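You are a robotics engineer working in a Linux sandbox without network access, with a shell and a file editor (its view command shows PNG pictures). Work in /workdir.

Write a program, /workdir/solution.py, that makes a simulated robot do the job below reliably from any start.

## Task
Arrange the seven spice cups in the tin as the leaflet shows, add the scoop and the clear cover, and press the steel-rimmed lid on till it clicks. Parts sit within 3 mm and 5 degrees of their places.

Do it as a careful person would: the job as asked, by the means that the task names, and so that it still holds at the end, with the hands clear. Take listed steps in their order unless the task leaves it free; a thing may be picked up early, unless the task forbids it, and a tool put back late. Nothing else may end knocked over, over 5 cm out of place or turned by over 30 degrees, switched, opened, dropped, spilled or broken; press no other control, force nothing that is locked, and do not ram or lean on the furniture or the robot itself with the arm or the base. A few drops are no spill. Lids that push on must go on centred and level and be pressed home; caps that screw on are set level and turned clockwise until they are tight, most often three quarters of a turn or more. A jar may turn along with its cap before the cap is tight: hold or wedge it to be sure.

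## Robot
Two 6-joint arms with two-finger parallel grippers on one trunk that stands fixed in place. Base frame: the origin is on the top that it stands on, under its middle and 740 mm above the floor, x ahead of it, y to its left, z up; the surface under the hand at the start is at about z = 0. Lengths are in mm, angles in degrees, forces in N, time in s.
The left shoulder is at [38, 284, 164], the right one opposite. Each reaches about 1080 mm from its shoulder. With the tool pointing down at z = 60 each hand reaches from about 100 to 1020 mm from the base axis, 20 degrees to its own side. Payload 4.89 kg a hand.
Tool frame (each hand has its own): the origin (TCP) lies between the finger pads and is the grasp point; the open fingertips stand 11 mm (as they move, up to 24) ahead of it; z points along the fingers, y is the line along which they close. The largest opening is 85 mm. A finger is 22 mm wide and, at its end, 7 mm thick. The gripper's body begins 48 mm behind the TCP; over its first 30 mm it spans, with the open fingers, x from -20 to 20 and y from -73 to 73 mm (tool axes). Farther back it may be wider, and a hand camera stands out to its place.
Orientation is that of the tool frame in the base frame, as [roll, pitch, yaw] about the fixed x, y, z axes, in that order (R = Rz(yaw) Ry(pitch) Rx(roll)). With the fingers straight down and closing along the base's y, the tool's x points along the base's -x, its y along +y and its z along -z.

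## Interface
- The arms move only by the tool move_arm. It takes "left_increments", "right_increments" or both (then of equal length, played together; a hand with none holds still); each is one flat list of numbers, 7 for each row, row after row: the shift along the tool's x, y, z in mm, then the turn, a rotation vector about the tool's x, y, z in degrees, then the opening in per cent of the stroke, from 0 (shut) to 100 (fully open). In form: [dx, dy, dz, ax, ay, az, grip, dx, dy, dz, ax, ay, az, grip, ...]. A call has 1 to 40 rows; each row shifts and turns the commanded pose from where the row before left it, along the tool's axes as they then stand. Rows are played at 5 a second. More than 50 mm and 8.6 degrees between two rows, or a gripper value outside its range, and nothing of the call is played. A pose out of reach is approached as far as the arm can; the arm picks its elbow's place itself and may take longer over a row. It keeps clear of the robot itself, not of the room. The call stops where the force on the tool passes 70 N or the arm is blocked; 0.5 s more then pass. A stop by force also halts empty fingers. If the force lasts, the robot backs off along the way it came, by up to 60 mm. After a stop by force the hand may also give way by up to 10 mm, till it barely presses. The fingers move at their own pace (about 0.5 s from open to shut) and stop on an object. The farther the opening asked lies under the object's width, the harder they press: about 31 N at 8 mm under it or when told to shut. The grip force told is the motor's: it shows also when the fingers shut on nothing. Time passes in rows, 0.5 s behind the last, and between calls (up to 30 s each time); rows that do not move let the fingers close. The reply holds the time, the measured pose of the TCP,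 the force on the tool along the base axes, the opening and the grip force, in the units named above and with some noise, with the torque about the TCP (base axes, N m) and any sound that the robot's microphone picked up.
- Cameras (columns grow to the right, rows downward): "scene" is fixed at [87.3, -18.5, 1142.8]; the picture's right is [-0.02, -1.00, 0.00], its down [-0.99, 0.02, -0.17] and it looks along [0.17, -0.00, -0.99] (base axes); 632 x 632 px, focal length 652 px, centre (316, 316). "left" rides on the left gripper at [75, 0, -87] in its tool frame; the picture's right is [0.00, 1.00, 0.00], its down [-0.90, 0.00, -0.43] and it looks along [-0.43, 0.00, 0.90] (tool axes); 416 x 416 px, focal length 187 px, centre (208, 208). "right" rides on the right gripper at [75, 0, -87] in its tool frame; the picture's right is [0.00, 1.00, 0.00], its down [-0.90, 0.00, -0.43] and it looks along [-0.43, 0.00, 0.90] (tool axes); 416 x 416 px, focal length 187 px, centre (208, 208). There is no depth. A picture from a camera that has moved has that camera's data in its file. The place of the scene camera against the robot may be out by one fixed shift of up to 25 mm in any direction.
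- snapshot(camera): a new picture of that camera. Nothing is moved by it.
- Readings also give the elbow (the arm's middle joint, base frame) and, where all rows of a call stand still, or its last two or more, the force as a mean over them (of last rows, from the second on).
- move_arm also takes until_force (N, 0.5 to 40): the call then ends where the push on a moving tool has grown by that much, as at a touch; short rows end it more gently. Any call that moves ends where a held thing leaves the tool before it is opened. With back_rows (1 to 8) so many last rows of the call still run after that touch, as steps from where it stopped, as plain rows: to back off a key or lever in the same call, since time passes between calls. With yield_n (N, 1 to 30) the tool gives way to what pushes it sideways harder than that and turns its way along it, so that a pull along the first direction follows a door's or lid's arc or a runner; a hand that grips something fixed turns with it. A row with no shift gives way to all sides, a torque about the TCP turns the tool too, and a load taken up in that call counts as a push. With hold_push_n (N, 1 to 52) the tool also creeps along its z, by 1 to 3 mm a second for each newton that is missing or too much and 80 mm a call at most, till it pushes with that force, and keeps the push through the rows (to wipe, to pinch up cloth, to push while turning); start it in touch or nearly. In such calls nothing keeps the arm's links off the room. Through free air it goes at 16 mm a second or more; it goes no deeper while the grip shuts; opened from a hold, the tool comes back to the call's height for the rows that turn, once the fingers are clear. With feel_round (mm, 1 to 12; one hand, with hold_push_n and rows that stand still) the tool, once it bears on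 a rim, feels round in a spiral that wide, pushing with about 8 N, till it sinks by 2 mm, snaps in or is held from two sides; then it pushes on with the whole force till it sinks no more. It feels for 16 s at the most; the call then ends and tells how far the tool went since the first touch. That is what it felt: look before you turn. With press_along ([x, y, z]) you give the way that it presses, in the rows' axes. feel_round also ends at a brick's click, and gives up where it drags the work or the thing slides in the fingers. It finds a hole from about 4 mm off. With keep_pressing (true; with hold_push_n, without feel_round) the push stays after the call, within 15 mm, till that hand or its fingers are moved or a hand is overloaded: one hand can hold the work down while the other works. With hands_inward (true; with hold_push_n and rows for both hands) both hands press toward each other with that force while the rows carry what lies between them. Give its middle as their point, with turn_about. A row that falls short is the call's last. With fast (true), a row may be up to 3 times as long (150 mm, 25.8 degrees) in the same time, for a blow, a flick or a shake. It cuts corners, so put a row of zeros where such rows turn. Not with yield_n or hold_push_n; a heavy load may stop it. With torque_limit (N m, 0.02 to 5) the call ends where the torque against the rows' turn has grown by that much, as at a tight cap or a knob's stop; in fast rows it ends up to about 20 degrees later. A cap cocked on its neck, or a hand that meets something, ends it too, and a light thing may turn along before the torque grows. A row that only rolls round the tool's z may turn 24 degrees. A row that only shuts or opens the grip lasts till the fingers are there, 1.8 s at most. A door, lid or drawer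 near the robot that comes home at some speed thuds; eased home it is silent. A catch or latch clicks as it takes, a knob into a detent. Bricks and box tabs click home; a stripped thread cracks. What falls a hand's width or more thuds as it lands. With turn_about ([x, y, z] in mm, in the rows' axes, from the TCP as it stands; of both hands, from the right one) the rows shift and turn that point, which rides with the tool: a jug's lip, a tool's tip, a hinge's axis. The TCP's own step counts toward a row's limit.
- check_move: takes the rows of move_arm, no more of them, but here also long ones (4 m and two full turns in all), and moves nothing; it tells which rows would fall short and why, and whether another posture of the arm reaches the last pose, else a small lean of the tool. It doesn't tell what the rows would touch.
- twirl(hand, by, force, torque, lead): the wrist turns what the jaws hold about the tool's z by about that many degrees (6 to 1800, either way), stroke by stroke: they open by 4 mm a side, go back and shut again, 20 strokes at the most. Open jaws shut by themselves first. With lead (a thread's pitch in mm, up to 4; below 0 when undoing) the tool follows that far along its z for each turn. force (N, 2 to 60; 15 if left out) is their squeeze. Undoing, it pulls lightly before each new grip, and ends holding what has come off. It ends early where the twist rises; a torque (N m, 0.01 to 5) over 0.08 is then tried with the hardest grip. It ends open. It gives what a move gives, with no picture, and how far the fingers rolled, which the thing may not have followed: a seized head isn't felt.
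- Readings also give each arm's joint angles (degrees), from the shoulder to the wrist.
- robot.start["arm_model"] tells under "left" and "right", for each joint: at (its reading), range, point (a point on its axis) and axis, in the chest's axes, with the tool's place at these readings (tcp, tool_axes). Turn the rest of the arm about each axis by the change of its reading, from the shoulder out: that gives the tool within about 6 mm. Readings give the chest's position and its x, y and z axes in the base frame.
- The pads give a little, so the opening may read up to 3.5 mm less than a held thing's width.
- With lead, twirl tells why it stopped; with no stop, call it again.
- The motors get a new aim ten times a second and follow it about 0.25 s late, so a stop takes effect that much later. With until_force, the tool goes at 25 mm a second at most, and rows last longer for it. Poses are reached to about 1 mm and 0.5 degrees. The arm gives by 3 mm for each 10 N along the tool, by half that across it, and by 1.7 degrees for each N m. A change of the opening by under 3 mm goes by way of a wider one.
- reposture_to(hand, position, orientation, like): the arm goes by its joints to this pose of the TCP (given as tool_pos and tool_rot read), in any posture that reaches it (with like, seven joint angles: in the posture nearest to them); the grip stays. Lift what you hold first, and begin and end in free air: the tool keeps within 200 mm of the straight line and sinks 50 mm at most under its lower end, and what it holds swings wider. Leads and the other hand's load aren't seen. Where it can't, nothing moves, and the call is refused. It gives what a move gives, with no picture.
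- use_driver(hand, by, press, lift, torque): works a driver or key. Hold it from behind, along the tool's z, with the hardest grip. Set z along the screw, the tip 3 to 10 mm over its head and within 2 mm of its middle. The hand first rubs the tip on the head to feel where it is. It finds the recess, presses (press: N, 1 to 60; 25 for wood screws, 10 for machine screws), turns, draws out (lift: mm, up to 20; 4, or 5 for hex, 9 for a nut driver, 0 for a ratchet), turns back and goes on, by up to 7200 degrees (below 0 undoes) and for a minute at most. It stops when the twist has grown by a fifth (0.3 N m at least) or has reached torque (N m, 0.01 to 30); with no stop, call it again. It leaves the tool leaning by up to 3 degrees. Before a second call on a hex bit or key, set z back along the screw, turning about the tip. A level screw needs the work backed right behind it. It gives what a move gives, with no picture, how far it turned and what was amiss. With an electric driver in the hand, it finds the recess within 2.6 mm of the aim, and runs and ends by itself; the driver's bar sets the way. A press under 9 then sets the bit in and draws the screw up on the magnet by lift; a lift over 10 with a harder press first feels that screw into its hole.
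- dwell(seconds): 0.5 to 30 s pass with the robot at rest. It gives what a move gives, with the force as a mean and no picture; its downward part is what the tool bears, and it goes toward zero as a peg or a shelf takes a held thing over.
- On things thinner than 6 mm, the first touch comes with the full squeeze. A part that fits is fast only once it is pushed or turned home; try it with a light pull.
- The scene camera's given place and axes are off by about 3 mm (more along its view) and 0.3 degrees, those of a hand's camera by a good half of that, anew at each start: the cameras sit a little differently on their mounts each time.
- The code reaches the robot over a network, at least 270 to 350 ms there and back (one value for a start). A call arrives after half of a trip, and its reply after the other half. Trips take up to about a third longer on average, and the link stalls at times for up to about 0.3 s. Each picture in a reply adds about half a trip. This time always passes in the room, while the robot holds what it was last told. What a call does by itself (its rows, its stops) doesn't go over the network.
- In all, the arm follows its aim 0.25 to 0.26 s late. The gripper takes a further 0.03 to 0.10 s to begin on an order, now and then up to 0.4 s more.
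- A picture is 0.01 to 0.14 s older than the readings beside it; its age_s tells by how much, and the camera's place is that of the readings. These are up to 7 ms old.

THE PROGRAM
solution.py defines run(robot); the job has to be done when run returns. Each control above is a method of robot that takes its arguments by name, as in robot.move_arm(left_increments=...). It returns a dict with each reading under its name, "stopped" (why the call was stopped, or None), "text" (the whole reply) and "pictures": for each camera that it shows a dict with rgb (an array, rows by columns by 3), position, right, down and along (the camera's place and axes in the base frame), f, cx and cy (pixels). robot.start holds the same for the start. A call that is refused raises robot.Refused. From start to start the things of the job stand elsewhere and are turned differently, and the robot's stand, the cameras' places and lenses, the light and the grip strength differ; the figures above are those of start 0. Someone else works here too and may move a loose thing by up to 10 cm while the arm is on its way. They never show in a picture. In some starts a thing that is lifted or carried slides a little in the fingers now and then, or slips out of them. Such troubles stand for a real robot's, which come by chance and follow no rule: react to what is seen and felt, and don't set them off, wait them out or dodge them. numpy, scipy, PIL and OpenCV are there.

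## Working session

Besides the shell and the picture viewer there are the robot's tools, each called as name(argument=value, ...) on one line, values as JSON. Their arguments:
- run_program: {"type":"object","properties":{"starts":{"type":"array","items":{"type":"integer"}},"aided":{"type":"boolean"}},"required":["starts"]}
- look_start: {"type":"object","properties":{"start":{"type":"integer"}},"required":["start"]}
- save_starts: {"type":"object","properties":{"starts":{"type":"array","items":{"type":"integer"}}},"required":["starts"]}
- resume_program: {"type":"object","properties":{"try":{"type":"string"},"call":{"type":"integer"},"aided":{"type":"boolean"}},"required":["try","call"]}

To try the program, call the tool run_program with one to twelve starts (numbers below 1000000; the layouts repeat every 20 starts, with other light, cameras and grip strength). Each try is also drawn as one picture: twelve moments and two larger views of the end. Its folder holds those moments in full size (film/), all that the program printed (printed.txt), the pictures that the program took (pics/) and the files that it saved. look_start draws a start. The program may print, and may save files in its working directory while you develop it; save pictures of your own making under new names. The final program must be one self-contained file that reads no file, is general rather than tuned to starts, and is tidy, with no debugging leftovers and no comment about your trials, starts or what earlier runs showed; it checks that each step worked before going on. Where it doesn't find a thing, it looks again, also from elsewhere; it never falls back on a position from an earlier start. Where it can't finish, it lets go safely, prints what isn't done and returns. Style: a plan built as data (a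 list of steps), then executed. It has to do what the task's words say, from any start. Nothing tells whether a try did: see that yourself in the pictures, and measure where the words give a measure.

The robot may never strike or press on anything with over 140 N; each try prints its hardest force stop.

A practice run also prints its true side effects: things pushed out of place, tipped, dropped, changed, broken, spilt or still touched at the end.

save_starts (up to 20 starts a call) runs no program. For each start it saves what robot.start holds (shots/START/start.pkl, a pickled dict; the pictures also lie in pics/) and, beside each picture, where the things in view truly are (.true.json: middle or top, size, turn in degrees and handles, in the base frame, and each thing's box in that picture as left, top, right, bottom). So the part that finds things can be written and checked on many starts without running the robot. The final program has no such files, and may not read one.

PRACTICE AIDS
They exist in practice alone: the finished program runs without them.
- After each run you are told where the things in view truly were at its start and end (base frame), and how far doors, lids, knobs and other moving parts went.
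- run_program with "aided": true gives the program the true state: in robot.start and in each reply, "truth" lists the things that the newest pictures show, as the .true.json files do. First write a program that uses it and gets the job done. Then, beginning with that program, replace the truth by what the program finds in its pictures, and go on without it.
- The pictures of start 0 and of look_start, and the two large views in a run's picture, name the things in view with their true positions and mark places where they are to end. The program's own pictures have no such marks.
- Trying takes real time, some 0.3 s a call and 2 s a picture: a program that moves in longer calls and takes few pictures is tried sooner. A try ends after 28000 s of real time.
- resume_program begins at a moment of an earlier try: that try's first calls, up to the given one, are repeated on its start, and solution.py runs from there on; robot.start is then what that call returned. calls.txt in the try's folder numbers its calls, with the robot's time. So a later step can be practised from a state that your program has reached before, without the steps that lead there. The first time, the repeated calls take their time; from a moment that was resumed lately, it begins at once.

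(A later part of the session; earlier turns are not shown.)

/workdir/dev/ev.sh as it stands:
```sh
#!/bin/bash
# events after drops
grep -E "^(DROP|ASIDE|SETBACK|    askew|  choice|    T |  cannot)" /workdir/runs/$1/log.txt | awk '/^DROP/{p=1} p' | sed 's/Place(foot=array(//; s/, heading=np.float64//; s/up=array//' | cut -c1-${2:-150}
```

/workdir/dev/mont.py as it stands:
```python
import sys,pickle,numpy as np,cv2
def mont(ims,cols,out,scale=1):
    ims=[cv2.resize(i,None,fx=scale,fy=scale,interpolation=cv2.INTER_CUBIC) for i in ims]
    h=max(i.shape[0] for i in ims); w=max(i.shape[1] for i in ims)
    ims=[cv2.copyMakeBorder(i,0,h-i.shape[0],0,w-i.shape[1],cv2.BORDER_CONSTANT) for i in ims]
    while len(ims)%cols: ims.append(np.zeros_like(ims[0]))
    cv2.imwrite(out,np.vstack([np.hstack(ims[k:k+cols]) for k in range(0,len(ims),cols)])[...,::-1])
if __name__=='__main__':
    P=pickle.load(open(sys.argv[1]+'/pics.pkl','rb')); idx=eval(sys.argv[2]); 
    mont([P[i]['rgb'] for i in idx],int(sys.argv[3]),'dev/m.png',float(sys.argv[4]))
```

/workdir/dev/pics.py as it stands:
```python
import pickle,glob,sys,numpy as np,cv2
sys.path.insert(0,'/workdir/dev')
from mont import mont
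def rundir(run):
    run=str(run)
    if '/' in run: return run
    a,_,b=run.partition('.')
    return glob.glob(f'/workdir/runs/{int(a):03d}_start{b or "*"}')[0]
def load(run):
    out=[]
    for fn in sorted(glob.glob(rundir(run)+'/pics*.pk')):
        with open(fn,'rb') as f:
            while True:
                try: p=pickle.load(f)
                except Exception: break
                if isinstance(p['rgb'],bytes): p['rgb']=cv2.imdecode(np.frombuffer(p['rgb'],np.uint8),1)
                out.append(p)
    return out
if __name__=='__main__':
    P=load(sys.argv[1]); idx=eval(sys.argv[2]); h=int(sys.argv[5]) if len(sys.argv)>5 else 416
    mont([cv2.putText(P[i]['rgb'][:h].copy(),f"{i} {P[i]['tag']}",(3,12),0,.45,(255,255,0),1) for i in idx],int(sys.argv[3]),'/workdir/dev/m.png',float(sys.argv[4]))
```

run_program(starts=[100,101,102,103,104,105,106,107,108,109], aided=true)

```text
start 100: the program ran to its end; ended at 1261 s after 678 calls; force stops 0; side effects: none; picture: runs/037_start100/film.png
truly, at the start (base frame, mm): round spice tin middle [335.0, -88.0, 36.0], turned -3.0 degrees; salt cup middle [449.0, 76.0, 25.0], turned 90.0 degrees; turmeric cup middle [153.0, 104.0, 21.0], turned 135.0 degrees; mustard seed cup middle [449.0, 254.0, 25.0], turned 90.0 degrees; chilli cup middle [271.0, 76.0, 25.0], turned 90.0 degrees; fennel cup middle [343.0, 169.0, 25.0], turned 38.0 degrees; cumin cup middle [449.0, 165.0, 25.0], turned 90.0 degrees; sesame cup middle [360.0, 254.0, 25.0], turned 90.0 degrees; clear inner cover middle [289.0, -355.0, 15.0], turned 87.0 degrees; steel-rimmed lid middle [497.0, -367.0, 23.0], turned 87.0 degrees; long maroon tray middle [397.0, -361.0, 7.0], turned -93.0 degrees; yellow dishcloth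 middle [490.0, 456.0, 18.0]; spice tin leaflet middle [635.0, 33.0, 133.0], turned -89.0 degrees; stone mortar middle [700.0, -540.0, 45.0], turned -90.0 degrees
truly, at the end (base frame, mm): round spice tin middle [379.0, -143.0, 36.0], turned -2.0 degrees; salt cup middle [380.0, -143.0, 25.0], turned 82.0 degrees; turmeric cup middle [379.0, -204.0, 25.0], turned 167.0 degrees; mustard seed cup middle [429.0, -174.0, 25.0], turned -2.0 degrees; chilli cup middle [432.0, -114.0, 25.0], turned 59.0 degrees; fennel cup middle [380.0, -83.0, 25.0], turned 68.0 degrees; cumin cup middle [328.0, -112.0, 25.0], turned -10.0 degrees; sesame cup middle [327.0, -172.0, 25.0], turned 49.0 degrees; spice scoop middle [380.0, -144.0, 36.0], turned -90.0 degrees; clear inner cover middle [379.0, -144.0, 57.0], turned 56.0 degrees; steel-rimmed lid middle [379.0, -143.0, 79.0], turned 126.0 degrees; long maroon tray middle [397.0, -361.0, 7.0], turned -93.0 degrees; spice tin leaflet middle [635.0, 33.0, 133.0], turned -89.0 degrees; square blue tray middle [360.0, 165.0, 7.0], turned -90.0 degrees
nudge sesame 1.8
nudge salt 1.6
nudge fennel 1.6
nudge salt 1.6
aside scoop
DROP scoop
scoop: it is no longer in the fingers
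The tin is filled and its lid has clicked home.

start 101: the program ran to its end; ended at 4022 s after 1915 calls; force stops 0; side effects: none; picture: runs/037_start101/film.png
truly, at the start (base frame, mm): round spice tin middle [388.0, 0.0, 36.0], turned -98.0 degrees; salt cup middle [449.0, 176.0, 25.0], turned 90.0 degrees; turmeric cup middle [271.0, 265.0, 25.0], turned 90.0 degrees; mustard seed cup middle [346.0, 181.0, 25.0], turned 45.0 degrees; chilli cup middle [232.0, 31.0, 21.0], turned -74.0 degrees; fennel cup middle [271.0, 354.0, 25.0], turned 90.0 degrees; cumin cup middle [449.0, 265.0, 25.0], turned 90.0 degrees; sesame cup middle [360.0, 354.0, 25.0], turned 90.0 degrees; spice scoop middle [162.0, 120.0, 8.0], turned -115.0 degrees; clear inner cover middle [294.0, -232.0, 15.0], turned 89.0 degrees; steel-rimmed lid middle [502.0, -237.0, 23.0], turned 89.0 degrees; spice tin leaflet middle [651.0, 141.0, 133.0], turned -90.0 degrees; long maroon tray middle [402.0, -235.0, 7.0], turned -91.0 degrees; yellow dishcloth middle [490.0, 556.0, 18.0]; red checked cloth middle [301.0, 570.0, 24.0]; square blue tray middle [360.0, 265.0, 7.0], turned -90.0 degrees
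truly, at the end (base frame, mm): round spice tin middle [388.0, 0.0, 36.0], turned -98.0 degrees; salt cup middle [388.0, -1.0, 25.0], turned 83.0 degrees; turmeric cup middle [271.0, 265.0, 25.0], turned 90.0 degrees; mustard seed cup middle [480.0, 81.0, 34.0], turned 13.0 degrees; chilli cup middle [440.0, 30.0, 25.0], turned -41.0 degrees; fennel cup middle [388.0, 61.0, 25.0], turned -146.0 degrees; cumin cup middle [336.0, 31.0, 25.0], turned 5.0 degrees; sesame cup middle [335.0, -30.0, 25.0], turned -51.0 degrees; spice scoop middle [162.0, 120.0, 8.0], turned -115.0 degrees; clear inner cover middle [294.0, -232.0, 15.0], turned 89.0 degrees; steel-rimmed lid middle [502.0, -237.0, 23.0], turned 89.0 degrees; long maroon tray middle [402.0, -235.0, 7.0], turned -91.0 degrees; teal t-shirt middle [370.0, -568.0, 32.0]
nudge salt 2.0
DROP cumin
cumin: it is no longer in the fingers
cumin: the cumin was not found
aside cumin
cumin: stopped in row 1 (left hand): the held thing left the tool
nudge sesame 1.6
DROP fennel
fennel: it is no longer in the fingers
aside fennel
nudge fennel 1.6
chilli: stopped in row 1 (left hand): the held thing left the tool
aside chilli
DROP mustard seed
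mustard seed: it is no longer in the fingers
mustard seed: the mustard seed was not found
mustard seed: the mustard seed was not found
mustard seed: the mustard seed was not found
mustard seed: the mustard seed was not found
mustard seed: the mustard seed was not found
mustard seed: the mustard seed was not found
mustard seed: the mustard seed was not found
mustard seed: the mustard seed was not found
mustard seed: the mustard seed was not found
mustard seed: the mustard seed was not found
mustard seed: the mustard seed was not found
mustard seed: the mustard seed was not found
mustard seed: the mustard seed was not found
Not done: mustard seed, turmeric, scoop, cover, lid

start 102: the program ran to its end; ended at 1035 s after 567 calls; force stops 0; side effects: none; picture: runs/037_start102/film.png
truly, at the start (base frame, mm): round spice tin middle [374.0, -4.0, 36.0], turned -93.0 degrees; salt cup middle [316.0, 262.0, 25.0], turned -141.0 degrees; turmeric cup middle [66.0, 223.0, 21.0], turned -62.0 degrees; mustard seed cup middle [449.0, 354.0, 25.0], turned 90.0 degrees; chilli cup middle [169.0, 78.0, 21.0], turned 32.0 degrees; fennel cup middle [271.0, 354.0, 25.0], turned 90.0 degrees; cumin cup middle [432.0, 212.0, 25.0], turned 168.0 degrees; sesame cup middle [360.0, 354.0, 25.0], turned 90.0 degrees; spice scoop middle [566.0, 359.0, 8.0], turned -4.0 degrees; clear inner cover middle [290.0, -255.0, 15.0], turned 92.0 degrees; steel-rimmed lid middle [498.0, -249.0, 23.0], turned 92.0 degrees; spice tin leaflet middle [664.0, 100.0, 133.0], turned -91.0 degrees; yellow dishcloth middle [490.0, 556.0, 18.0]; long maroon tray middle [398.0, -252.0, 7.0], turned -88.0 degrees; square blue tray middle [360.0, 265.0, 7.0], turned -90.0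 degrees
truly, at the end (base frame, mm): round spice tin middle [373.0, -5.0, 36.0], turned -94.0 degrees; salt cup middle [373.0, -5.0, 25.0], turned -169.0 degrees; turmeric cup middle [373.0, -65.0, 25.0], turned -40.0 degrees; mustard seed cup middle [426.0, -36.0, 25.0], turned 39.0 degrees; chilli cup middle [426.0, 25.0, 25.0], turned -10.0 degrees; fennel cup middle [373.0, 55.0, 25.0], turned 113.0 degrees; cumin cup middle [322.0, 26.0, 25.0], turned 77.0 degrees; sesame cup middle [321.0, -34.0, 25.0], turned -51.0 degrees; spice scoop middle [374.0, -6.0, 36.0], turned -90.0 degrees; clear inner cover middle [374.0, -5.0, 57.0], turned 62.0 degrees; steel-rimmed lid middle [373.0, -5.0, 79.0], turned 111.0 degrees; spice tin leaflet middle [664.0, 100.0, 133.0], turned -91.0 degrees; long maroon tray middle [398.0, -252.0, 7.0], turned -88.0 degrees; square blue tray middle [360.0, 265.0, 7.0], turned -90.0 degrees
DROP scoop
scoop: it is no longer in the fingers
The tin is filled and its lid has clicked home.

start 103: the program ran to its end; ended at 1574 s after 824 calls; force stops 0; side effects: none; picture: runs/037_start103/film.png
truly, at the start (base frame, mm): round spice tin middle [437.0, -1.0, 36.0], turned -173.0 degrees; salt cup middle [449.0, 176.0, 25.0], turned 90.0 degrees; turmeric cup middle [365.0, 241.0, 25.0], turned 39.0 degrees; mustard seed cup middle [449.0, 354.0, 25.0], turned 90.0 degrees; chilli cup middle [271.0, 176.0, 25.0], turned 90.0 degrees; fennel cup middle [282.0, 67.0, 21.0], turned -62.0 degrees; cumin cup middle [449.0, 265.0, 25.0], turned 90.0 degrees; sesame cup middle [360.0, 354.0, 25.0], turned 90.0 degrees; clear inner cover middle [281.0, -263.0, 15.0], turned 85.0 degrees; steel-rimmed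 lid middle [488.0, -282.0, 23.0], turned 85.0 degrees; long maroon tray middle [388.0, -273.0, 7.0], turned -95.0 degrees; spice tin leaflet middle [650.0, 110.0, 133.0], turned -90.0 degrees; yellow dishcloth middle [490.0, 556.0, 18.0]; stone mortar middle [700.0, -440.0, 45.0], turned -90.0 degrees
truly, at the end (base frame, mm): round spice tin middle [437.0, -2.0, 36.0], turned -171.0 degrees; salt cup middle [437.0, -2.0, 25.0], turned 78.0 degrees; turmeric cup middle [438.0, -62.0, 25.0], turned -66.0 degrees; mustard seed cup middle [489.0, -31.0, 25.0], turned 44.0 degrees; chilli cup middle [489.0, 30.0, 25.0], turned 52.0 degrees; fennel cup middle [437.0, 58.0, 25.0], turned 20.0 degrees; cumin cup middle [385.0, 27.0, 25.0], turned -175.0 degrees; sesame cup middle [386.0, -32.0, 25.0], turned -52.0 degrees; spice scoop middle [438.0, -3.0, 36.0], turned -90.0 degrees; clear inner cover middle [438.0, -2.0, 57.0], turned 55.0 degrees; steel-rimmed lid middle [437.0, -2.0, 79.0], turned 145.0 degrees; spice tin leaflet middle [650.0, 110.0, 133.0], turned -90.0 degrees; square blue tray middle [360.0, 265.0, 7.0], turned -90.0 degrees; long maroon tray middle [388.0, -273.0, 7.0], turned -95.0 degrees
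nudge salt 1.8
nudge salt 1.7
DROP fennel
fennel: it is no longer in the fingers
fennel: the fingers met something on the way down
aside fennel
nudge fennel 2.4
nudge chilli 1.6
nudge mustard seed 2.0
nudge turmeric 2.5
DROP scoop
scoop: it is no longer in the fingers
The tin is filled and its lid has clicked home.

start 104: the program ran to its end; ended at 2517 s after 1133 calls; force stops 0; side effects: none; picture: runs/037_start104/film.png
truly, at the start (base frame, mm): round spice tin middle [369.0, -120.0, 36.0], turned -95.0 degrees; salt cup middle [453.0, 69.0, 25.0], turned 90.0 degrees; turmeric cup middle [276.0, 159.0, 25.0], turned 90.0 degrees; mustard seed cup middle [454.0, 247.0, 25.0], turned 90.0 degrees; chilli cup middle [275.0, 70.0, 25.0], turned 90.0 degrees; cumin cup middle [454.0, 158.0, 25.0], turned 90.0 degrees; sesame cup middle [365.0, 247.0, 25.0], turned 90.0 degrees; spice scoop middle [574.0, 312.0, 8.0], turned -28.0 degrees; clear inner cover middle [309.0, -348.0, 15.0], turned 90.0 degrees; steel-rimmed lid middle [517.0, -347.0, 23.0], turned 90.0 degrees; spice tin leaflet middle [664.0, 57.0, 133.0], turned -91.0 degrees; yellow dishcloth middle [490.0, 456.0, 18.0]; long maroon tray middle [417.0, -347.0, 7.0], turned -90.0 degrees; square blue tray middle [365.0, 158.0, 7.0], turned -90.0 degrees; red checked cloth middle [302.0, 470.0, 24.0]
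truly, at the end (base frame, mm): round spice tin middle [369.0, -122.0, 36.0], turned -95.0 degrees; salt cup middle [369.0, -122.0, 25.0], turned 72.0 degrees; turmeric cup middle [367.0, -180.0, 38.0], turned 150.0 degrees; mustard seed cup middle [420.0, -155.0, 25.0], turned 3.0 degrees; chilli cup middle [421.0, -92.0, 25.0], turned 59.0 degrees; fennel cup middle [369.0, -62.0, 25.0], turned -4.0 degrees; cumin cup middle [317.0, -91.0, 25.0], turned 2.0 degrees; sesame cup middle [314.0, -149.0, 25.0], turned 47.0 degrees; spice scoop middle [574.0, 312.0, 8.0], turned -28.0 degrees; clear inner cover middle [309.0, -348.0, 15.0], turned 90.0 degrees; steel-rimmed lid middle [517.0, -347.0, 23.0], turned 90.0 degrees; long maroon tray middle [417.0, -347.0, 7.0], turned -90.0 degrees; spice tin leaflet middle [664.0, 57.0, 133.0], turned -91.0 degrees; square blue tray middle [365.0, 158.0, 7.0], turned -90.0 degrees
salt: it is not where it was
salt: stopped in row 7 (right hand): the held thing left the tool
DROP cumin
cumin: it is no longer in the fingers
aside cumin
cumin: something is in the hand's way
aside cumin
cumin: the fingers met something on the way down
aside cumin
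cumin: something is in the hand's way
cumin: it is not where it was
aside cumin
cumin: something is in the hand's way
aside cumin
cumin: it is not where it was
aside cumin
nudge mustard seed 2.1
DROP turmeric
turmeric: it is no longer in the fingers
aside turmeric
turmeric: the fingers met something on the way down
aside turmeric
turmeric: the fingers met something on the way down
aside turmeric
turmeric: the fingers met something on the way down
aside turmeric
turmeric: the fingers met something on the way down
aside turmeric
turmeric: the fingers met something on the way down
aside turmeric
turmeric: the fingers met something on the way down
aside turmeric
turmeric: the fingers met something on the way down
aside turmeric
turmeric: the fingers met something on the way down
aside turmeric
turmeric: the fingers met something on the way down
aside turmeric
turmeric: the fingers met something on the way down
aside turmeric
turmeric: the fingers met something on the way down
aside turmeric
turmeric: the fingers met something on the way down
aside turmeric
turmeric: the fingers met something on the way down
Not done: turmeric, scoop, cover, lid

start 105: the program ran to its end; ended at 2102 s after 1015 calls; force stops 0; side effects: none; picture: runs/037_start105/film.png
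truly, at the start (base frame, mm): round spice tin middle [375.0, 41.0, 36.0], turned -92.0 degrees; salt cup middle [449.0, 226.0, 25.0], turned 90.0 degrees; turmeric cup middle [161.0, 11.0, 21.0], turned -92.0 degrees; mustard seed cup middle [449.0, 404.0, 25.0], turned 90.0 degrees; chilli cup middle [344.0, 281.0, 25.0], turned -12.0 degrees; fennel cup middle [271.0, 404.0, 25.0], turned 90.0 degrees; cumin cup middle [449.0, 315.0, 25.0], turned 90.0 degrees; sesame cup middle [360.0, 404.0, 25.0], turned 90.0 degrees; spice scoop middle [141.0, 161.0, 8.0], turned 131.0 degrees; clear inner cover middle [298.0, -197.0, 15.0], turned 90.0 degrees; steel-rimmed lid middle [506.0, -197.0, 23.0], turned 90.0 degrees; yellow dishcloth middle [490.0, 606.0, 18.0]; spice tin leaflet middle [638.0, 195.0, 133.0], turned -90.0 degrees; long maroon tray middle [406.0, -197.0, 7.0], turned -90.0 degrees; red checked cloth middle [302.0, 620.0, 24.0]; square blue tray middle [360.0, 315.0, 7.0], turned -90.0 degrees
truly, at the end (base frame, mm): round spice tin middle [366.0, 31.0, 36.0], turned -96.0 degrees; salt cup middle [366.0, 30.0, 25.0], turned 86.0 degrees; turmeric cup middle [329.0, -16.0, 25.0], turned 7.0 degrees; mustard seed cup middle [388.0, -25.0, 25.0], turned 1.0 degrees; chilli cup middle [425.0, 21.0, 25.0], turned -87.0 degrees; fennel cup middle [403.0, 77.0, 25.0], turned 143.0 degrees; cumin cup middle [345.0, 87.0, 25.0], turned -126.0 degrees; sesame cup middle [306.0, 40.0, 25.0], turned -55.0 degrees; spice scoop middle [367.0, 31.0, 36.0], turned -130.0 degrees; clear inner cover middle [367.0, 30.0, 57.0], turned -159.0 degrees; steel-rimmed lid middle [366.0, 31.0, 79.0], turned 32.0 degrees; long maroon tray middle [406.0, -197.0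, 7.0], turned -90.0 degrees; spice tin leaflet middle [638.0, 195.0, 133.0], turned -90.0 degrees; square blue tray middle [360.0, 315.0, 7.0], turned -90.0 degrees
DROP salt
salt: it is no longer in the fingers
nudge salt 31.8
DROP sesame
sesame: it is no longer in the fingers
aside sesame
sesame: stopped in row 10 (right hand): the arm was blocked (forearm on something outside)
aside sesame
sesame: stopped in row 10 (right hand): the arm was blocked (forearm on something outside)
aside sesame
sesame: stopped in row 9 (right hand): the arm was blocked (forearm on something outside)
aside sesame
nudge salt 6.9
sesame: it is not where it was
DROP cumin
cumin: it is no longer in the fingers
nudge salt 10.3
nudge sesame 22.2
nudge sesame 11.1
nudge sesame 5.8
nudge sesame 3.4
nudge cumin 4.1
DROP scoop
scoop: it is no longer in the fingers
The tin is filled and its lid has clicked home.

start 106: the program ran to its end; ended at 2369 s after 1007 calls; force stops 0; side effects: none; picture: runs/037_start106/film.png
truly, at the start (base frame, mm): round spice tin middle [282.0, -92.0, 36.0], turned 4.0 degrees; salt cup middle [449.0, 76.0, 25.0], turned 90.0 degrees; turmeric cup middle [271.0, 165.0, 25.0], turned 90.0 degrees; mustard seed cup middle [449.0, 254.0, 25.0], turned 90.0 degrees; chilli cup middle [271.0, 76.0, 25.0], turned 90.0 degrees; fennel cup middle [271.0, 254.0, 25.0], turned 90.0 degrees; cumin cup middle [449.0, 165.0, 25.0], turned 90.0 degrees; sesame cup middle [360.0, 254.0, 25.0], turned 90.0 degrees; spice scoop middle [526.0, -66.0, 8.0], turned -95.0 degrees; clear inner cover middle [296.0, -347.0, 15.0], turned 91.0 degrees; steel-rimmed lid middle [504.0, -342.0, 23.0], turned 91.0 degrees; spice tin leaflet middle [662.0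, 4.0, 133.0], turned -91.0 degrees; long maroon tray middle [404.0, -345.0, 7.0], turned -89.0 degrees; square blue tray middle [360.0, 165.0, 7.0], turned -90.0 degrees
truly, at the end (base frame, mm): round spice tin middle [279.0, -92.0, 36.0], turned 3.0 degrees; salt cup middle [279.0, -92.0, 25.0], turned 83.0 degrees; turmeric cup middle [244.0, -141.0, 25.0], turned 95.0 degrees; mustard seed cup middle [303.0, -148.0, 25.0], turned 137.0 degrees; chilli cup middle [339.0, -99.0, 25.0], turned 26.0 degrees; fennel cup middle [314.0, -44.0, 25.0], turned 72.0 degrees; cumin cup middle [256.0, -37.0, 25.0], turned -172.0 degrees; sesame cup middle [221.0, -85.0, 25.0], turned 77.0 degrees; spice scoop middle [434.0, 72.0, 12.0], turned -171.0 degrees; clear inner cover middle [296.0, -347.0, 15.0], turned 91.0 degrees; steel-rimmed lid middle [504.0, -342.0, 23.0], turned 91.0 degrees; square blue tray middle [361.0, 166.0, 7.0], turned -90.0 degrees; spice tin leaflet middle [662.0, 4.0, 133.0], turned -91.0 degrees
DROP cumin
cumin: it is no longer in the fingers
nudge sesame 20.8
nudge sesame 10.7
nudge sesame 5.5
nudge sesame 3.7
nudge cumin 3.6
nudge chilli 1.7
nudge cumin 2.2
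nudge fennel 2.7
nudge turmeric 2.1
DROP scoop
scoop: it is no longer in the fingers
scoop: the fingers met something on the way down
aside scoop
aside scoop
aside scoop
aside scoop
aside scoop
scoop: the fingers met something on the way down
scoop: the fingers met something on the way down
scoop: the fingers met something on the way down
Not done: scoop, cover, lid

start 107: the program ran to its end; ended at 1229 s after 669 calls; force stops 0; side effects: none; picture: runs/037_start107/film.png
truly, at the start (base frame, mm): round spice tin middle [358.0, -127.0, 36.0], turned -88.0 degrees; salt cup middle [449.0, 76.0, 25.0], turned 90.0 degrees; turmeric cup middle [145.0, 72.0, 21.0], turned 51.0 degrees; mustard seed cup middle [449.0, 254.0, 25.0], turned 90.0 degrees; chilli cup middle [148.0, -168.0, 21.0], turned 42.0 degrees; fennel cup middle [271.0, 254.0, 25.0], turned 90.0 degrees; cumin cup middle [449.0, 165.0, 25.0], turned 90.0 degrees; sesame cup middle [115.0, 194.0, 21.0], turned -116.0 degrees; spice scoop middle [305.0, 91.0, 12.0], turned -143.0 degrees; clear inner cover middle [292.0, -355.0, 15.0], turned 88.0 degrees; steel-rimmed lid middle [500.0, -361.0, 23.0], turned 88.0 degrees; spice tin leaflet middle [633.0, 42.0, 133.0], turned -97.0 degrees; stone mortar middle [700.0, -540.0, 45.0], turned -90.0 degrees; lid middle [690.0, -690.0, 126.0], turned -90.0 degrees; square blue tray middle [360.0, 165.0, 7.0], turned -90.0 degrees; pickle crock middle [690.0, -690.0, 61.0], turned -90.0 degrees
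truly, at the end (base frame, mm): round spice tin middle [359.0, -128.0, 36.0], turned -88.0 degrees; salt cup middle [358.0, -128.0, 25.0], turned 83.0 degrees; turmeric cup middle [145.0, 72.0, 21.0], turned 51.0 degrees; mustard seed cup middle [449.0, 255.0, 25.0], turned 90.0 degrees; chilli cup middle [148.0, -168.0, 21.0], turned 42.0 degrees; fennel cup middle [271.0, 256.0, 25.0], turned 90.0 degrees; cumin cup middle [449.0, 74.0, 25.0], turned 61.0 degrees; sesame cup middle [307.0, -159.0, 25.0], turned 53.0 degrees; spice scoop middle [305.0, 93.0, 12.0], turned -143.0 degrees; clear inner cover middle [292.0, -355.0, 15.0], turned 88.0 degrees; steel-rimmed lid middle [500.0, -361.0, 23.0], turned 88.0 degrees; long maroon tray middle [400.0, -358.0, 7.0], turned -92.0 degrees; spice tin leaflet middle [633.0, 42.0, 133.0], turned -97.0 degrees; square blue tray middle [360.0, 167.0, 7.0], turned -90.0 degrees
DROP sesame
sesame: it is no longer in the fingers
aside sesame
sesame: the fingers did not close on it
aside sesame
sesame: the fingers did not close on it
aside sesame
sesame: the fingers did not close on it
nudge sesame 1.8
aside salt
salt: it is not where it was
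salt: it is not where it was
salt: it is not where it was
salt: it is not where it was
salt: it is not where it was
Not done: salt, cumin, fennel, chilli, mustard seed, turmeric, scoop, cover, lid

start 108: the program ran to its end; ended at 2979 s after 1544 calls; force stops 0; side effects: none; picture: runs/037_start108/film.png
truly, at the start (base frame, mm): round spice tin middle [408.0, -48.0, 36.0], turned -93.0 degrees; salt cup middle [449.0, 126.0, 25.0], turned 90.0 degrees; turmeric cup middle [271.0, 215.0, 25.0], turned 90.0 degrees; mustard seed cup middle [449.0, 304.0, 25.0], turned 90.0 degrees; chilli cup middle [162.0, 28.0, 21.0], turned 81.0 degrees; fennel cup middle [154.0, 153.0, 21.0], turned 5.0 degrees; cumin cup middle [449.0, 215.0, 25.0], turned 90.0 degrees; sesame cup middle [360.0, 304.0, 25.0], turned 90.0 degrees; spice scoop middle [554.0, 351.0, 8.0], turned -147.0 degrees; clear inner cover middle [293.0, -293.0, 15.0], turned 89.0 degrees; steel-rimmed lid middle [501.0, -296.0, 23.0], turned 89.0 degrees; spice tin leaflet middle [619.0, 61.0, 133.0], turned -89.0 degrees; long maroon tray middle [401.0, -295.0, 7.0], turned -91.0 degrees; square blue tray middle [360.0, 215.0, 7.0], turned -90.0 degrees; yellow dishcloth middle [490.0, 506.0, 18.0]
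truly, at the end (base frame, mm): round spice tin middle [408.0, -47.0, 36.0], turned -93.0 degrees; salt cup middle [407.0, -48.0, 25.0], turned -170.0 degrees; turmeric cup middle [271.0, 215.0, 25.0], turned 90.0 degrees; mustard seed cup middle [449.0, 304.0, 25.0], turned 90.0 degrees; chilli cup middle [462.0, -29.0, 33.0], turned 27.0 degrees; fennel cup middle [407.0, 14.0, 25.0], turned -74.0 degrees; cumin cup middle [356.0, -16.0, 25.0], turned -7.0 degrees; sesame cup middle [357.0, -77.0, 25.0], turned 52.0 degrees; spice scoop middle [554.0, 351.0, 8.0], turned -147.0 degrees; clear inner cover middle [293.0, -293.0, 15.0], turned 89.0 degrees; steel-rimmed lid middle [501.0, -296.0, 23.0], turned 89.0 degrees; long maroon tray middle [401.0, -295.0, 7.0], turned -91.0 degrees; teal t-shirt middle [369.0, -618.0, 32.0]
DROP salt
salt: it is no longer in the fingers
aside salt
DROP fennel
fennel: it is no longer in the fingers
nudge cumin 1.6
DROP chilli
chilli: it is no longer in the fingers
chilli: the chilli was not found
chilli: the chilli was not found
chilli: the chilli was not found
chilli: the chilli was not found
chilli: the chilli was not found
chilli: the chilli was not found
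chilli: the chilli was not found
chilli: the chilli was not found
chilli: the chilli was not found
chilli: the chilli was not found
chilli: the chilli was not found
chilli: the chilli was not found
chilli: the chilli was not found
Not done: chilli, mustard seed, turmeric, scoop, cover, lid

start 109: the program ran to its end; ended at 1449 s after 789 calls; force stops 0; side effects: none; picture: runs/037_start109/film.png
truly, at the start (base frame, mm): round spice tin middle [304.0, -54.0, 36.0], turned -90.0 degrees; salt cup middle [399.0, 126.0, 25.0], turned 90.0 degrees; turmeric cup middle [43.0, 169.0, 21.0], turned 141.0 degrees; mustard seed cup middle [399.0, 304.0, 25.0], turned 90.0 degrees; chilli cup middle [240.0, 145.0, 25.0], turned 95.0 degrees; fennel cup middle [221.0, 304.0, 25.0], turned 90.0 degrees; cumin cup middle [399.0, 215.0, 25.0], turned 90.0 degrees; sesame cup middle [310.0, 304.0, 25.0], turned 90.0 degrees; spice scoop middle [65.0, 251.0, 8.0], turned -76.0 degrees; clear inner cover middle [254.0, -287.0, 15.0], turned 91.0 degrees; steel-rimmed lid middle [462.0, -283.0, 23.0], turned 91.0 degrees; spice tin leaflet middle [590.0, 100.0, 133.0], turned -97.0 degrees; yellow dishcloth middle [440.0, 506.0, 18.0]; long maroon tray middle [362.0, -285.0, 7.0], turned -89.0 degrees
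truly, at the end (base frame, mm): round spice tin middle [303.0, -54.0, 36.0], turned -90.0 degrees; salt cup middle [305.0, -54.0, 25.0], turned 72.0 degrees; turmeric cup middle [303.0, -114.0, 25.0], turned 175.0 degrees; mustard seed cup middle [357.0, -85.0, 25.0], turned -1.0 degrees; chilli cup middle [355.0, -24.0, 25.0], turned 53.0 degrees; fennel cup middle [305.0, 5.0, 25.0], turned 102.0 degrees; cumin cup middle [252.0, -23.0, 25.0], turned 23.0 degrees; sesame cup middle [252.0, -84.0, 25.0], turned 82.0 degrees; spice scoop middle [383.0, 65.0, 8.0], turned 172.0 degrees; clear inner cover middle [254.0, -287.0, 15.0], turned 91.0 degrees; steel-rimmed lid middle [462.0, -283.0, 23.0], turned 91.0 degrees; long maroon tray middle [362.0, -285.0, 7.0], turned -89.0 degrees; spice tin leaflet middle [590.0, 100.0, 133.0], turned -97.0 degrees; square blue tray middle [331.0, 224.0, 7.0], turned -99.0 degrees
DROP cumin
cumin: it is no longer in the fingers
aside cumin
nudge salt 9.3
DROP turmeric
turmeric: it is no longer in the fingers
aside turmeric
nudge sesame 3.4
aside scoop
DROP scoop
scoop: it is no longer in the fingers
scoop: the fingers met something on the way down
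scoop: the fingers met something on the way down
scoop: the fingers met something on the way down
aside scoop
scoop: the fingers did not close on it
aside scoop
scoop: the fingers did not close on it
Not done: scoop, cover, lid
```

```bash
cd /workdir/dev; for f in ../runs/0{1[5-9],2,3}*_start*/log.txt; do awk -v f=${f:8:13} '/left the tool/ && /^  m/{print f, prev2 " || " substr($0,1,110)} /^STEP/{st=$2} /^  m/{prev2=st " " $5 $6 $7 $8 $9}' $f; done | sed 's/ F \[[^]]*\]//; s/stopped in//; s/hand.*//' | cut -c1-150
```

```text
015_start2/lo  [347.375.654.2]29.6w ||   m 135.4 l 6  [346.4 376.1 114.7] 29.6 w 0.0 29.0  row 6 (left 
015_start20/l  [470.4239.5111.8]59.6w ||   m 264.3 r 21  [480.8 137.  159.3] 33.8 w 0.1 32.2  row 9 (right 
019_start16/l scoop [63.8260.4117.9]-256.5 ||   m 693.4 r 24  [118.6 249.8 116.8] 84.9 w 0.0  row 6 (right 
020_start14/l lid [511.3-239.8135.9]-45.1 ||   m 829.5 l 12  [386.5 -25.8 135.1] -31.3 w 0.0  row 12 (left 
020_start2/lo lid [498.3-249.72.5]-45.1 ||   m 928.5 l 6  [ 498.7 -250.5  123.4] -45.1 w 0.0  row 6 (left 
026_start2/lo salt {'until_force':3.0}[388.2-26.588.2] ||   m 151.8 r 7 {'until_force': 3.0} [388.2 -26.6  88.1] 29.9 w 0.0  row 2 (right 
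026_start2/lo cumin [412.1229.275.9]50.0w ||   m 368.4 r 6  [412.  230.2 142. ] 50.0 w 0.0  row 6 (right 
026_start2/lo cover [291.3-255.2119.] ||   m 1528.4 r 12  [ 322.1 -127.6  119.8] 22.5 w 0.0  row 8 (right 
026_start2/lo cover [304.2-202.459.7]19.8 ||   m 1599.3 r 5  [ 305.  -201.5  119.8] 19.8 w 0.0  row 5 (right 
028_start2/lo sesame [352.7329.2141.1]-200.2w ||   m 289.1 r 24  [352.6 329.2 141. ] -200.2 w 0.0  row 1 (right 
028_start2/lo sesame [351.8357.9139.9]-19.9w ||   m 457.2 l 12  [351.6 357.2 139.9] -19.8 w 0.0  row 1 (left 
028_start2/lo cover [290.-255.155.7]-59.9 ||   m 1570.0 l 6  [ 290.  -255.2   56. ] -59.9 w 0.0  row 1 (left 
029_start16/l scoop [61.277.4123.7]-254.7 ||   m 235.4 r 36  [124.9 244.7 122.1] 68.4 w 0.0  row 9 (right 
034_start32/l salt [438.253.5141.2]50.2w ||   m 163.2 r 14  [438.  253.5 141.1] 50.2 w 0.0  row 1 (right 
036_start112/ sesame [405.9393.375.9]19.9w ||   m 311.2 l 6  [406.1 393.2 135.4] 19.9 w 0.0  row 6 (left 
036_start112/ sesame [397.4408.5140.7]20.1w ||   m 386.0 l 18  [404.9 123.3 139.8] 19.7 w 0.0  row 11 (left 
037_start101/ cumin [448.2298.176.1]-0.3w ||   m 853.6 l 6  [448.4 298.4  76.2] -0.3 w 0.0  row 1 (left 
037_start101/ chilli [212.214.4140.2]-49.8w ||   m 1475.3 l 11  [212.2  14.5 139.9] -49.8 w 0.0  row 1 (left 
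037_start104/ salt {'until_force':3.0}[357.-97.787. ||   m 191.8 r 7 {'until_force': 3.0} [356.9 -97.9  77. ] 30.0 w 0.0  row 7 (right h
```

```bash
cd /workdir/dev; ./ev.sh 037_start106 130 | awk '/DROP scoop/{p=1} p' | head -60
```

```text
DROP scoop 192
SETBACK it is no longer in the fingers
    T spice scoop [475.0, -69.0, 8.0] 87.0 180
    askew 6 170.0 score 0.57 tilt 10 100 [473.8 -83.7   0.7] | spice scoop [ -1.5 -13.3   0.6] 180 48s
    askew 9 30.0 score 0.57 tilt 12 94 [474.9 -85.   -0. ] | spice scoop [ -0.2 -14.3  -0.2] 180 12s
  choice right [  24.5  180.   -30.    94.5 -126.2]
SETBACK the fingers met something on the way down
    T spice scoop [474.0, -71.0, 8.0] 88.0 180
    askew 6 170.0 score 0.54 tilt 6 105 [474.4 -85.3  -0.3] | spice scoop [  0.2 -13.4  -0.3] 180 46s
    askew 9 30.0 score 0.57 tilt 17 77 [473.2 -87.4   0.5] | spice scoop [ -0.3 -14.1   0.2] 180 13s
ASIDE scoop [473.2, -87.4,   0.5]), heading=86.27594467254585, ([0.1, 0.3, 1. ]))
  choice right [ 0.   0.   0.  76.8 30. ]
    T spice scoop [463.0, 85.0, 12.0] 40.0 180
    askew 6 170.0 score 0.53 tilt 16 74 [452.2  73.7   1.5] | spice scoop [-10.2  -9.2  -2.8] 180 48s
    askew 9 30.0 score 0.53 tilt 16 64 [451.7  73.8   2.3] | spice scoop [-10.4  -9.3  -2. ] 180 14s
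ASIDE scoop [451.7,  73.8,   2.3]), heading=42.264551711823515, ([0.1, 0.2, 1. ]))
  choice right [ 0.  0.  0. 64. 30.]
    T spice scoop [463.0, 77.0, 12.0] 7.0 180
    askew 6 170.0 score 0.58 tilt 15 -11 [448.2  74.9   2.8] | spice scoop [-12.8  -2.5  -1.5] 180 46s
    askew 9 30.0 score 0.55 tilt 18 28 [447.8  73.1   2.3] | spice scoop [-13.   -2.7  -2.1] 180 12s
ASIDE scoop [447.8,  73.1,   2.3]), heading=3.986089255004127, ([0.3, 0.1, 1. ]))
  choice right [  0.    0.    0.  117.9  30. ]
    T spice scoop [451.0, 64.0, 12.0] -80.0 180
    askew 6 170.0 score 0.57 tilt 5 -66 [448.9  76.5   0.4] | spice scoop [-1.8 11.9 -3.7] 180 46s
    askew 9 30.0 score 0.57 tilt 15 -84 [449.8  78.5   2.3] | spice scoop [-1.  12.4 -2. ] 180 13s
ASIDE scoop [449.8,  78.5,   2.3]), heading=-84.15953318812471, ([ 0. , -0.3,  1. ]))
  choice right [ 0.   0.   0.  95.6 30. ]
    T spice scoop [434.0, 66.0, 12.0] -145.0 180
    askew 6 170.0 score 0.56 tilt 13 -168 [448.3  72.8   2. ] | spice scoop [12.5  6.4 -2.2] 180 43s
    askew 9 30.0 score 0.56 tilt 18 -124 [446.4  75.6   3.3] | spice scoop [11.1  7.5 -1.1] 180 13s
ASIDE scoop [446.4,  75.6,   3.3]), heading=-147.679165555445, ([-0.2, -0.3,  1. ]))
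  choice right [ 0.   0.   0.  56.4 30. ]
    T spice scoop [434.0, 71.0, 12.0] -171.0 180
    askew 6 170.0 score 0.57 tilt 16 -122 [447.8  74.9   3.9] | spice scoop [12.6  2.1 -0.4] 180 46s
    askew 9 30.0 score 0.55 tilt 10 -155 [447.6  72.9   3.1] | spice scoop [12.4  1.3 -1. ] 180 12s
  choice right [  24.5  180.   -30.   196.5 -126.2]
SETBACK the fingers met something on the way down
    askew 6 170.0 score 0.59 tilt 17 -173 [448.8  72.7   4.2] | spice scoop [12.4  1.5 -0.1] 180 46s
    askew 9 30.0 score 0.56 tilt 7 -140 [446.7  73.3   4. ] | spice scoop [11.9  1.7 -0. ] 180 14s
  choice right [  24.5  180.   -30.   196.5 -126.2]
SETBACK the fingers met something on the way down
    askew 6 170.0 score 0.59 tilt 13 -155 [448.6  73.8   3.5] | spice scoop [12.9  1.  -0.7] 180 49s
    askew 9 30.0 score 0.55 tilt 8 -145 [447.6  73.2   2.8] | spice scoop [12.7  0.5 -1.2] 180 13s
  choice right [  24.5  180.   -30.   197.  -126.2]
SETBACK the fingers met something on the way down
```

```bash
cd /workdir/dev; ./ev.sh 037_start109 130 | awk '/DROP scoop/{p=1} p' | head -40; echo; ./ev.sh 037_start107 130 | head -60
```

```text
DROP scoop 129
SETBACK it is no longer in the fingers
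    T spice scoop [383.0, 68.0, 8.0] 172.0 0
  choice right [ 24.5 180.  -30.  171.5 -90. ]
SETBACK the fingers met something on the way down
  choice right [ 24.5 180.  -30.  172.  -90. ]
SETBACK the fingers met something on the way down
  choice right [ 24.5 180.  -30.  172.  -90. ]
SETBACK the fingers met something on the way down
  choice right None
ASIDE scoop [395.6,  66.4,  -0.3])(171.5), ([0., 0., 1.]))
  choice right [  0.  180.    0.  171.5 -90. ]
SETBACK the fingers did not close on it
    T square blue tray [331.0, 225.0, 7.0] -99.0 0
  choice right None
ASIDE scoop [395. ,  65.1,  -0. ])(172.0), ([0., 0., 1.]))
  choice right [  0.   0.   0. 172. -90.]
SETBACK the fingers did not close on it
    T spice scoop [383.0, 65.0, 8.0] 172.0 0

DROP sesame 113
SETBACK it is no longer in the fingers
    T sesame cup [260.0, -6.0, 29.0] -139.0 90
    askew 7 170.0 score 0.48 tilt 90 131 [273.4 -22.5  28.1] | sesame cup [-0.3 -0.5 -0.7] 90 19s
    askew 11 30.0 score 0.49 tilt 89 131 [273.8 -22.   27.2] | sesame cup [-0.  -0.2 -1.5] 90 11s
ASIDE sesame [273.8, -22. ,  27.2]), heading=47.234548251428386, ([-0.7,  0.8,  0. ]))
  cannot right Pose(p=array([107.7, 198.1,  24.8]), yaw=510.0, lean=-65.0)
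  cannot right Pose(p=array([107.7, 198.1,  24.8]), yaw=510.0, lean=-65.0)
  cannot right Pose(p=array([107.7, 198.1,  24.8]), yaw=510.0, lean=-65.0)
  cannot right Pose(p=array([107.7, 198.1,  24.8]), yaw=510.0, lean=-65.0)
  cannot right Pose(p=array([107.7, 198.1,  24.8]), yaw=510.0, lean=-65.0)
  cannot right Pose(p=array([107.7, 198.1,  24.8]), yaw=510.0, lean=-65.0)
  cannot right Pose(p=array([107.7, 198.1,  24.8]), yaw=510.0, lean=-65.0)
  cannot right Pose(p=array([107.7, 198.1,  24.8]), yaw=510.0, lean=-65.0)
  cannot right Pose(p=array([108.1, 197.9,  25.5]), yaw=510.0, lean=np.float64(-60.0))
  choice right [  0.  180.    0.  221.1 240. ]
SETBACK the fingers did not close on it
    T fennel cup [271.0, 256.0, 25.0] 90.0 0
    T sesame cup [205.0, -40.0, 29.0] 41.0 90
    T spice scoop [305.0, 93.0, 12.0] -143.0 0
    T square blue tray [360.0, 167.0, 7.0] -90.0 0
    askew 7 170.0 score 0.47 tilt 88 131 [218.  -55.7  27.4] | sesame cup [-0.7  0.2 -0.8] 90 17s
    askew 11 30.0 score 0.48 tilt 88 132 [218.9 -55.6  27.7] | sesame cup [-0.3 -0.1 -0.5] 90 11s
ASIDE sesame [218.9, -55.6,  27.7]), heading=-143.1856013077846, ([-0.7,  0.7,  0. ]))
  cannot right Pose(p=array([107.7, 198.1,  24.8]), yaw=510.0, lean=-65.0)
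  cannot right Pose(p=array([107.7, 198.1,  24.8]), yaw=510.0, lean=-65.0)
  cannot right Pose(p=array([107.7, 198.1,  24.8]), yaw=510.0, lean=-65.0)
  cannot right Pose(p=array([107.7, 198.1,  24.8]), yaw=510.0, lean=-65.0)
  cannot right Pose(p=array([107.7, 198.1,  24.8]), yaw=510.0, lean=-65.0)
  cannot right Pose(p=array([107.7, 198.1,  24.8]), yaw=510.0, lean=-65.0)
  cannot right Pose(p=array([107.7, 198.1,  24.8]), yaw=510.0, lean=-65.0)
  cannot right Pose(p=array([107.7, 198.1,  24.8]), yaw=510.0, lean=-65.0)
  cannot right Pose(p=array([108.1, 197.9,  25.5]), yaw=510.0, lean=np.float64(-60.0))
  cannot right Pose(p=array([107.7, 198.1,  24.8]), yaw=510.0, lean=-65.0)
  choice right [  0.  180.    0.  222.3 240. ]
SETBACK the fingers did not close on it
    T sesame cup [192.0, -23.0, 29.0] 43.0 90
    askew 7 170.0 score 0.50 tilt 88 134 [206.2 -38.1  28.5] | sesame cup [-0.3 -0.   0.2] 90 17s
    askew 11 30.0 score 0.50 tilt 89 134 [205.9 -37.6  28.7] | sesame cup [-0.7  0.5  0.1] 90 11s
ASIDE sesame [205.9, -37.6,  28.7]), heading=44.426812934810435, ([-0.7,  0.7,  0. ]))
  cannot right Pose(p=array([107.7, 198.1,  24.8]), yaw=510.0, lean=-65.0)
  cannot right Pose(p=array([107.7, 198.1,  24.8]), yaw=510.0, lean=-65.0)
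  cannot right Pose(p=array([107.7, 198.1,  24.8]), yaw=510.0, lean=-65.0)
  cannot right Pose(p=array([107.7, 198.1,  24.8]), yaw=510.0, lean=-65.0)
  cannot right Pose(p=array([107.7, 198.1,  24.8]), yaw=510.0, lean=-65.0)
  cannot right Pose(p=array([107.7, 198.1,  24.8]), yaw=510.0, lean=-65.0)
  cannot right Pose(p=array([107.7, 198.1,  24.8]), yaw=510.0, lean=-65.0)
  cannot right Pose(p=array([107.7, 198.1,  24.8]), yaw=510.0, lean=-65.0)
  cannot right Pose(p=array([108.1, 197.9,  25.5]), yaw=510.0, lean=np.float64(-60.0))
  cannot right Pose(p=array([107.7, 198.1,  24.8]), yaw=510.0, lean=-65.0)
  cannot right Pose(p=array([107.7, 198.1,  24.8]), yaw=510.0, lean=-65.0)
  choice right [  0. 180.   0. 404. 240.]
SETBACK the fingers did not close on it
    T sesame cup [192.0, -25.0, 21.0] 96.0 0
  choice right [ 26.4 -90.    0.  150.  110. ]
    T sesame cup [306.0, -159.0, 110.0] 53.0 0
    T sesame cup [307.0, -159.0, 25.0] 53.0 0
  choice right [ 26.4 -90.    0.  150.   50. ]
    T cumin cup [307.0, -99.0, 109.0] -11.0 0
    T cumin cup [307.0, -99.0, 25.0] -11.0 0
```

```bash
cd /workdir/dev; awk '/^STEP cumin 1/{p=1} p' ../runs/037_start107/log.txt | grep -vE "^  m|^  pic" | head -48 | cut -c1-170; echo; for s in 101:mustard 108:chilli 104:turmeric; do ./ev.sh 037_start${s%:*} 150 | awk "/DROP ${s#*:}/{p=1} p" | head -12; echo; done
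```

```text
STEP cumin 1
  choice right [ 26.4 -90.    0.  150.   50. ]
    rec 1 cumi 0.69 3.8/2.3 rest 0.34
    see cumin [449.3 165.7   3.2]  err [ 0.3 -0.3 -0.8]
    rec 1 cumi 0.74 3.9/2.3 rest 0.30
    see cumin [449.5 165.4   3. ]  err [ 0.5 -0.6 -1. ]
    see cumin [449.3 165.5   3.3]  err [ 0.3 -0.5 -0.7]
    T cumin cup [307.0, -99.0, 109.0] -11.0 0
  target [324.1 -78.6  56. ] shift [0. 0. 0.]
  seated cumin [ 0.1 -0.   0. ]
    T cumin cup [307.0, -99.0, 25.0] -11.0 0
    see tin [ 359.1 -128.7    0. ]  err [ 0.1 -0.7  0. ]
    rec 4 salt 0.77 3.3/1.9 | sesa 0.74 3.3/3.9 | cumin MISSING rest 0.74
    see salt [ 307.5 -100.1    3.4]  err [-50.5  27.9  -0.6]
    see sesame [ 307.1 -159.9    3.5]  err [ 0.1 -0.9 -0.5]
  ERR 0.0 salt [-51.5  28.6  -0.6] sesa [-0.  -1.1 -0.5] cumi [-0.  -0.1 -0. ]LOST
STEP salt 3
ASIDE salt Place(foot=array([ 307.5, -100.1,    3.4]), heading=0.0, up=array([0., 0., 1.]))
  choice right [ 26.4 -90.    0.   50.  120. ]
STEP salt 4
    T cumin cup [449.0, 74.0, 25.0] 61.0 0
    see tin [ 359.  -128.8    0. ]  err [ 0.  -0.8  0. ]
    rec 4 sesa 0.73 3.3/3.9 | cumin MISSING rest 0.72
    see sesame [ 307.2 -159.6    3.6]  err [ 0.2 -0.6 -0.4]
  ERR 0.0 sesa [ 0.1 -0.8 -0.4] cumi [-0.  -0.1 -0. ]LOST
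STEP salt 5
  choice right [ 26.4  90.    0.  310.    0. ]
    rec 1 salt MISSING rest 0.72
SETBACK it is not where it was
STEP salt 6
    rec 3 salt 0.64 1.1/5.7 rest 0.74
    see salt [ 359.3 -129.4    2.8]  err [ 1.3 -1.4 -1.2]
    askew 6 170.0 score 0.56 tilt 3 5 [448.8  73.7   5.4] | cumin cup [ 0.8 -0.2  1.4] 0 16s
    askew 9 30.0 score 0.56 tilt 1 -76 [450.1  74.1   5.1] | cumin cup [ 1.2 -0.4  1.1] 0 9s
    see salt [450.1  74.1   5.1] tilt 1 -76 err [ 92.1 202.1   1.1]
    rec 9 salt 0.77 4.1/2.1 rest 0.18
    see salt [449.5  73.5   3.5]  err [ 91.5 201.5  -0.5]
    see tin [ 359.2 -128.8    0. ]  err [ 0.2 -0.8  0. ]
    rec 4 sesa 0.74 3.5/3.9 | cumin MISSING rest 0.72
    see sesame [ 307.4 -159.7    3.6]  err [ 0.4 -0.7 -0.4]
  ERR 0.0 sesa [ 0.2 -0.8 -0.4] cumi [-0.  -0.1 -0. ]LOST
STEP salt 7
  choice right [ 26.4  90.    0.  280.    0. ]
    rec 1 salt 0.70 4.0/2.2 rest 0.38
    see salt [449.9  73.7   2.6]  err [ 91.9 201.7  -1.4]
    rec 1 salt MISSING rest 0.74
SETBACK it is not where it was
STEP salt 8

DROP mustard seed 99
SETBACK it is no longer in the fingers
    T mustard seed cup [480.0, 81.0, 34.0] 13.0 64
    askew 6 170.0 score 0.34 tilt 46 -151 [609.2 203.3  36.1] | spice tin leaflet [-54.9  55.  -82.2] 0 16s
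    askew 7 30.0 score 0.36 tilt 46 -150 [608.3 204.2  36.7] | spice tin leaflet [-55.7  55.6 -81.7] 0 7s
SETBACK the mustard seed was not found
    askew 6 170.0 score 0.40 tilt 47 -170 [610.6 193.8  36.7] | spice tin leaflet [-55.5  50.1 -82. ] 0 16s
    askew 7 30.0 score 0.41 tilt 46 -170 [610.7 194.6  37. ] | spice tin leaflet [-55.2  51.  -81.5] 0 7s
SETBACK the mustard seed was not found
    askew 6 170.0 score 0.40 tilt 47 -166 [611.2 197.   36.7] | spice tin leaflet [-54.8  52.2 -82.1] 0 14s
    askew 7 30.0 score 0.40 tilt 45 -171 [610.6 193.2  36. ] | spice tin leaflet [-55.1  49.9 -82.2] 0 6s
SETBACK the mustard seed was not found

DROP chilli 41
SETBACK it is no longer in the fingers
    T salt cup [407.0, -48.0, 25.0] -170.0 0
    T chilli cup [462.0, -29.0, 33.0] 27.0 90
    askew 6 170.0 score 0.39 tilt 46 -164 [576.2 117.2  36.6] | spice tin leaflet [-57.2  52.1 -81.7] 0 16s
    askew 7 30.0 score 0.39 tilt 45 -176 [576.8 112.5  35.6] | spice tin leaflet [-56.8  50.4 -82.4] 0 6s
SETBACK the chilli was not found
    askew 6 170.0 score 0.39 tilt 44 -166 [575.5 116.3  35.8] | spice tin leaflet [-57.6  51.8 -82. ] 0 16s
    askew 7 30.0 score 0.39 tilt 44 -180 [577.9 110.9  35.2] | spice tin leaflet [-55.8  49.8 -82.8] 0 7s
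SETBACK the chilli was not found
    askew 6 170.0 score 0.40 tilt 46 -164 [576.3 117.1  36.8] | spice tin leaflet [-57.2  51.9 -81.5] 0 16s
    askew 7 30.0 score 0.40 tilt 43 180 [577.3 110.6  35.1] | spice tin leaflet [-56.2  49.6 -82.6] 0 6s

DROP turmeric 25
SETBACK it is no longer in the fingers
    T turmeric cup [370.0, -178.0, 38.0] 146.0 70
    T sesame cup [316.0, -148.0, 25.0] 49.0 0
    askew 7 170.0 score 0.38 tilt 66 -75 [ 366.8 -163.4   28.8] | turmeric cup [ 1.8 -3.8 -0.5] 70 19s
    askew 11 30.0 score 0.36 tilt 68 -75 [ 367.1 -162.5   28.9] | turmeric cup [ 2.2 -3.3 -1.2] 70 14s
ASIDE turmeric [ 367.1, -162.5,   28.9]), heading=-138.30254660328256, ([ 0.2, -0.9,  0.4]))
  choice right [  0.  180.  -60.  -74.8 300. ]
SETBACK the fingers met something on the way down
    askew 7 170.0 score 0.39 tilt 68 -74 [ 366.2 -162.3   28.3] | turmeric cup [ 1.6 -3.  -1.8] 69 18s
    askew 11 30.0 score 0.37 tilt 69 -75 [ 366.6 -161.9   28.8] | turmeric cup [ 1.8 -2.8 -1.6] 69 14s
ASIDE turmeric [ 366.6, -161.9,   28.8]), heading=-159.87823465336396, ([ 0.2, -0.9,  0.4]))
```

```bash
cd /workdir/dev; grep -E "^    rec|^STEP" ../runs/037_start107/log.txt | head -12 | cut -c1-220; grep -n "pic .*inspect cumin" ../runs/037_start107/log.txt | head -4; python3 pics.py 37.107 "[3,4,6,8]+[i for i,p in enumerate(P) if 'inspect cumin' in p['tag']][:4]" 4 0.8 330
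```

```text
STEP salt 1
    rec 11 tin 0.72 rest 0.00
    rec 11 salt 0.72 3.3/5.0 | sesa 0.67 3.3/3.7 | cumi 0.73 3.9/2.1 | fenn 0.80 3.0/8.0 | chil 0.70 3.8/10.9 | must 0.67 3.4/5.4 | turm 0.74 2.1/6.3 rest 0.41
    rec 11 scoo 0.63 h0.82 rest 0.62
    rec 11 cove 0.83 rest 0.00
    rec 11 lid 0.83 rest 0.00
STEP salt 2
    rec 1 salt 0.66 3.2/4.9 rest 0.60
    rec 1 salt 0.69 3.2/5.2 rest 0.51
    rec 4 salt 0.72 2.9/5.9 rest 0.23
STEP sesame 1
    rec 1 sesa 0.66 3.2/3.9 rest 0.69
418:  pic 82 circle_tin inspect cumin
420:  pic 83 circle_tin inspect cumin
422:  pic 84 circle_tin inspect cumin
424:  pic 85 circle_tin inspect cumin
```

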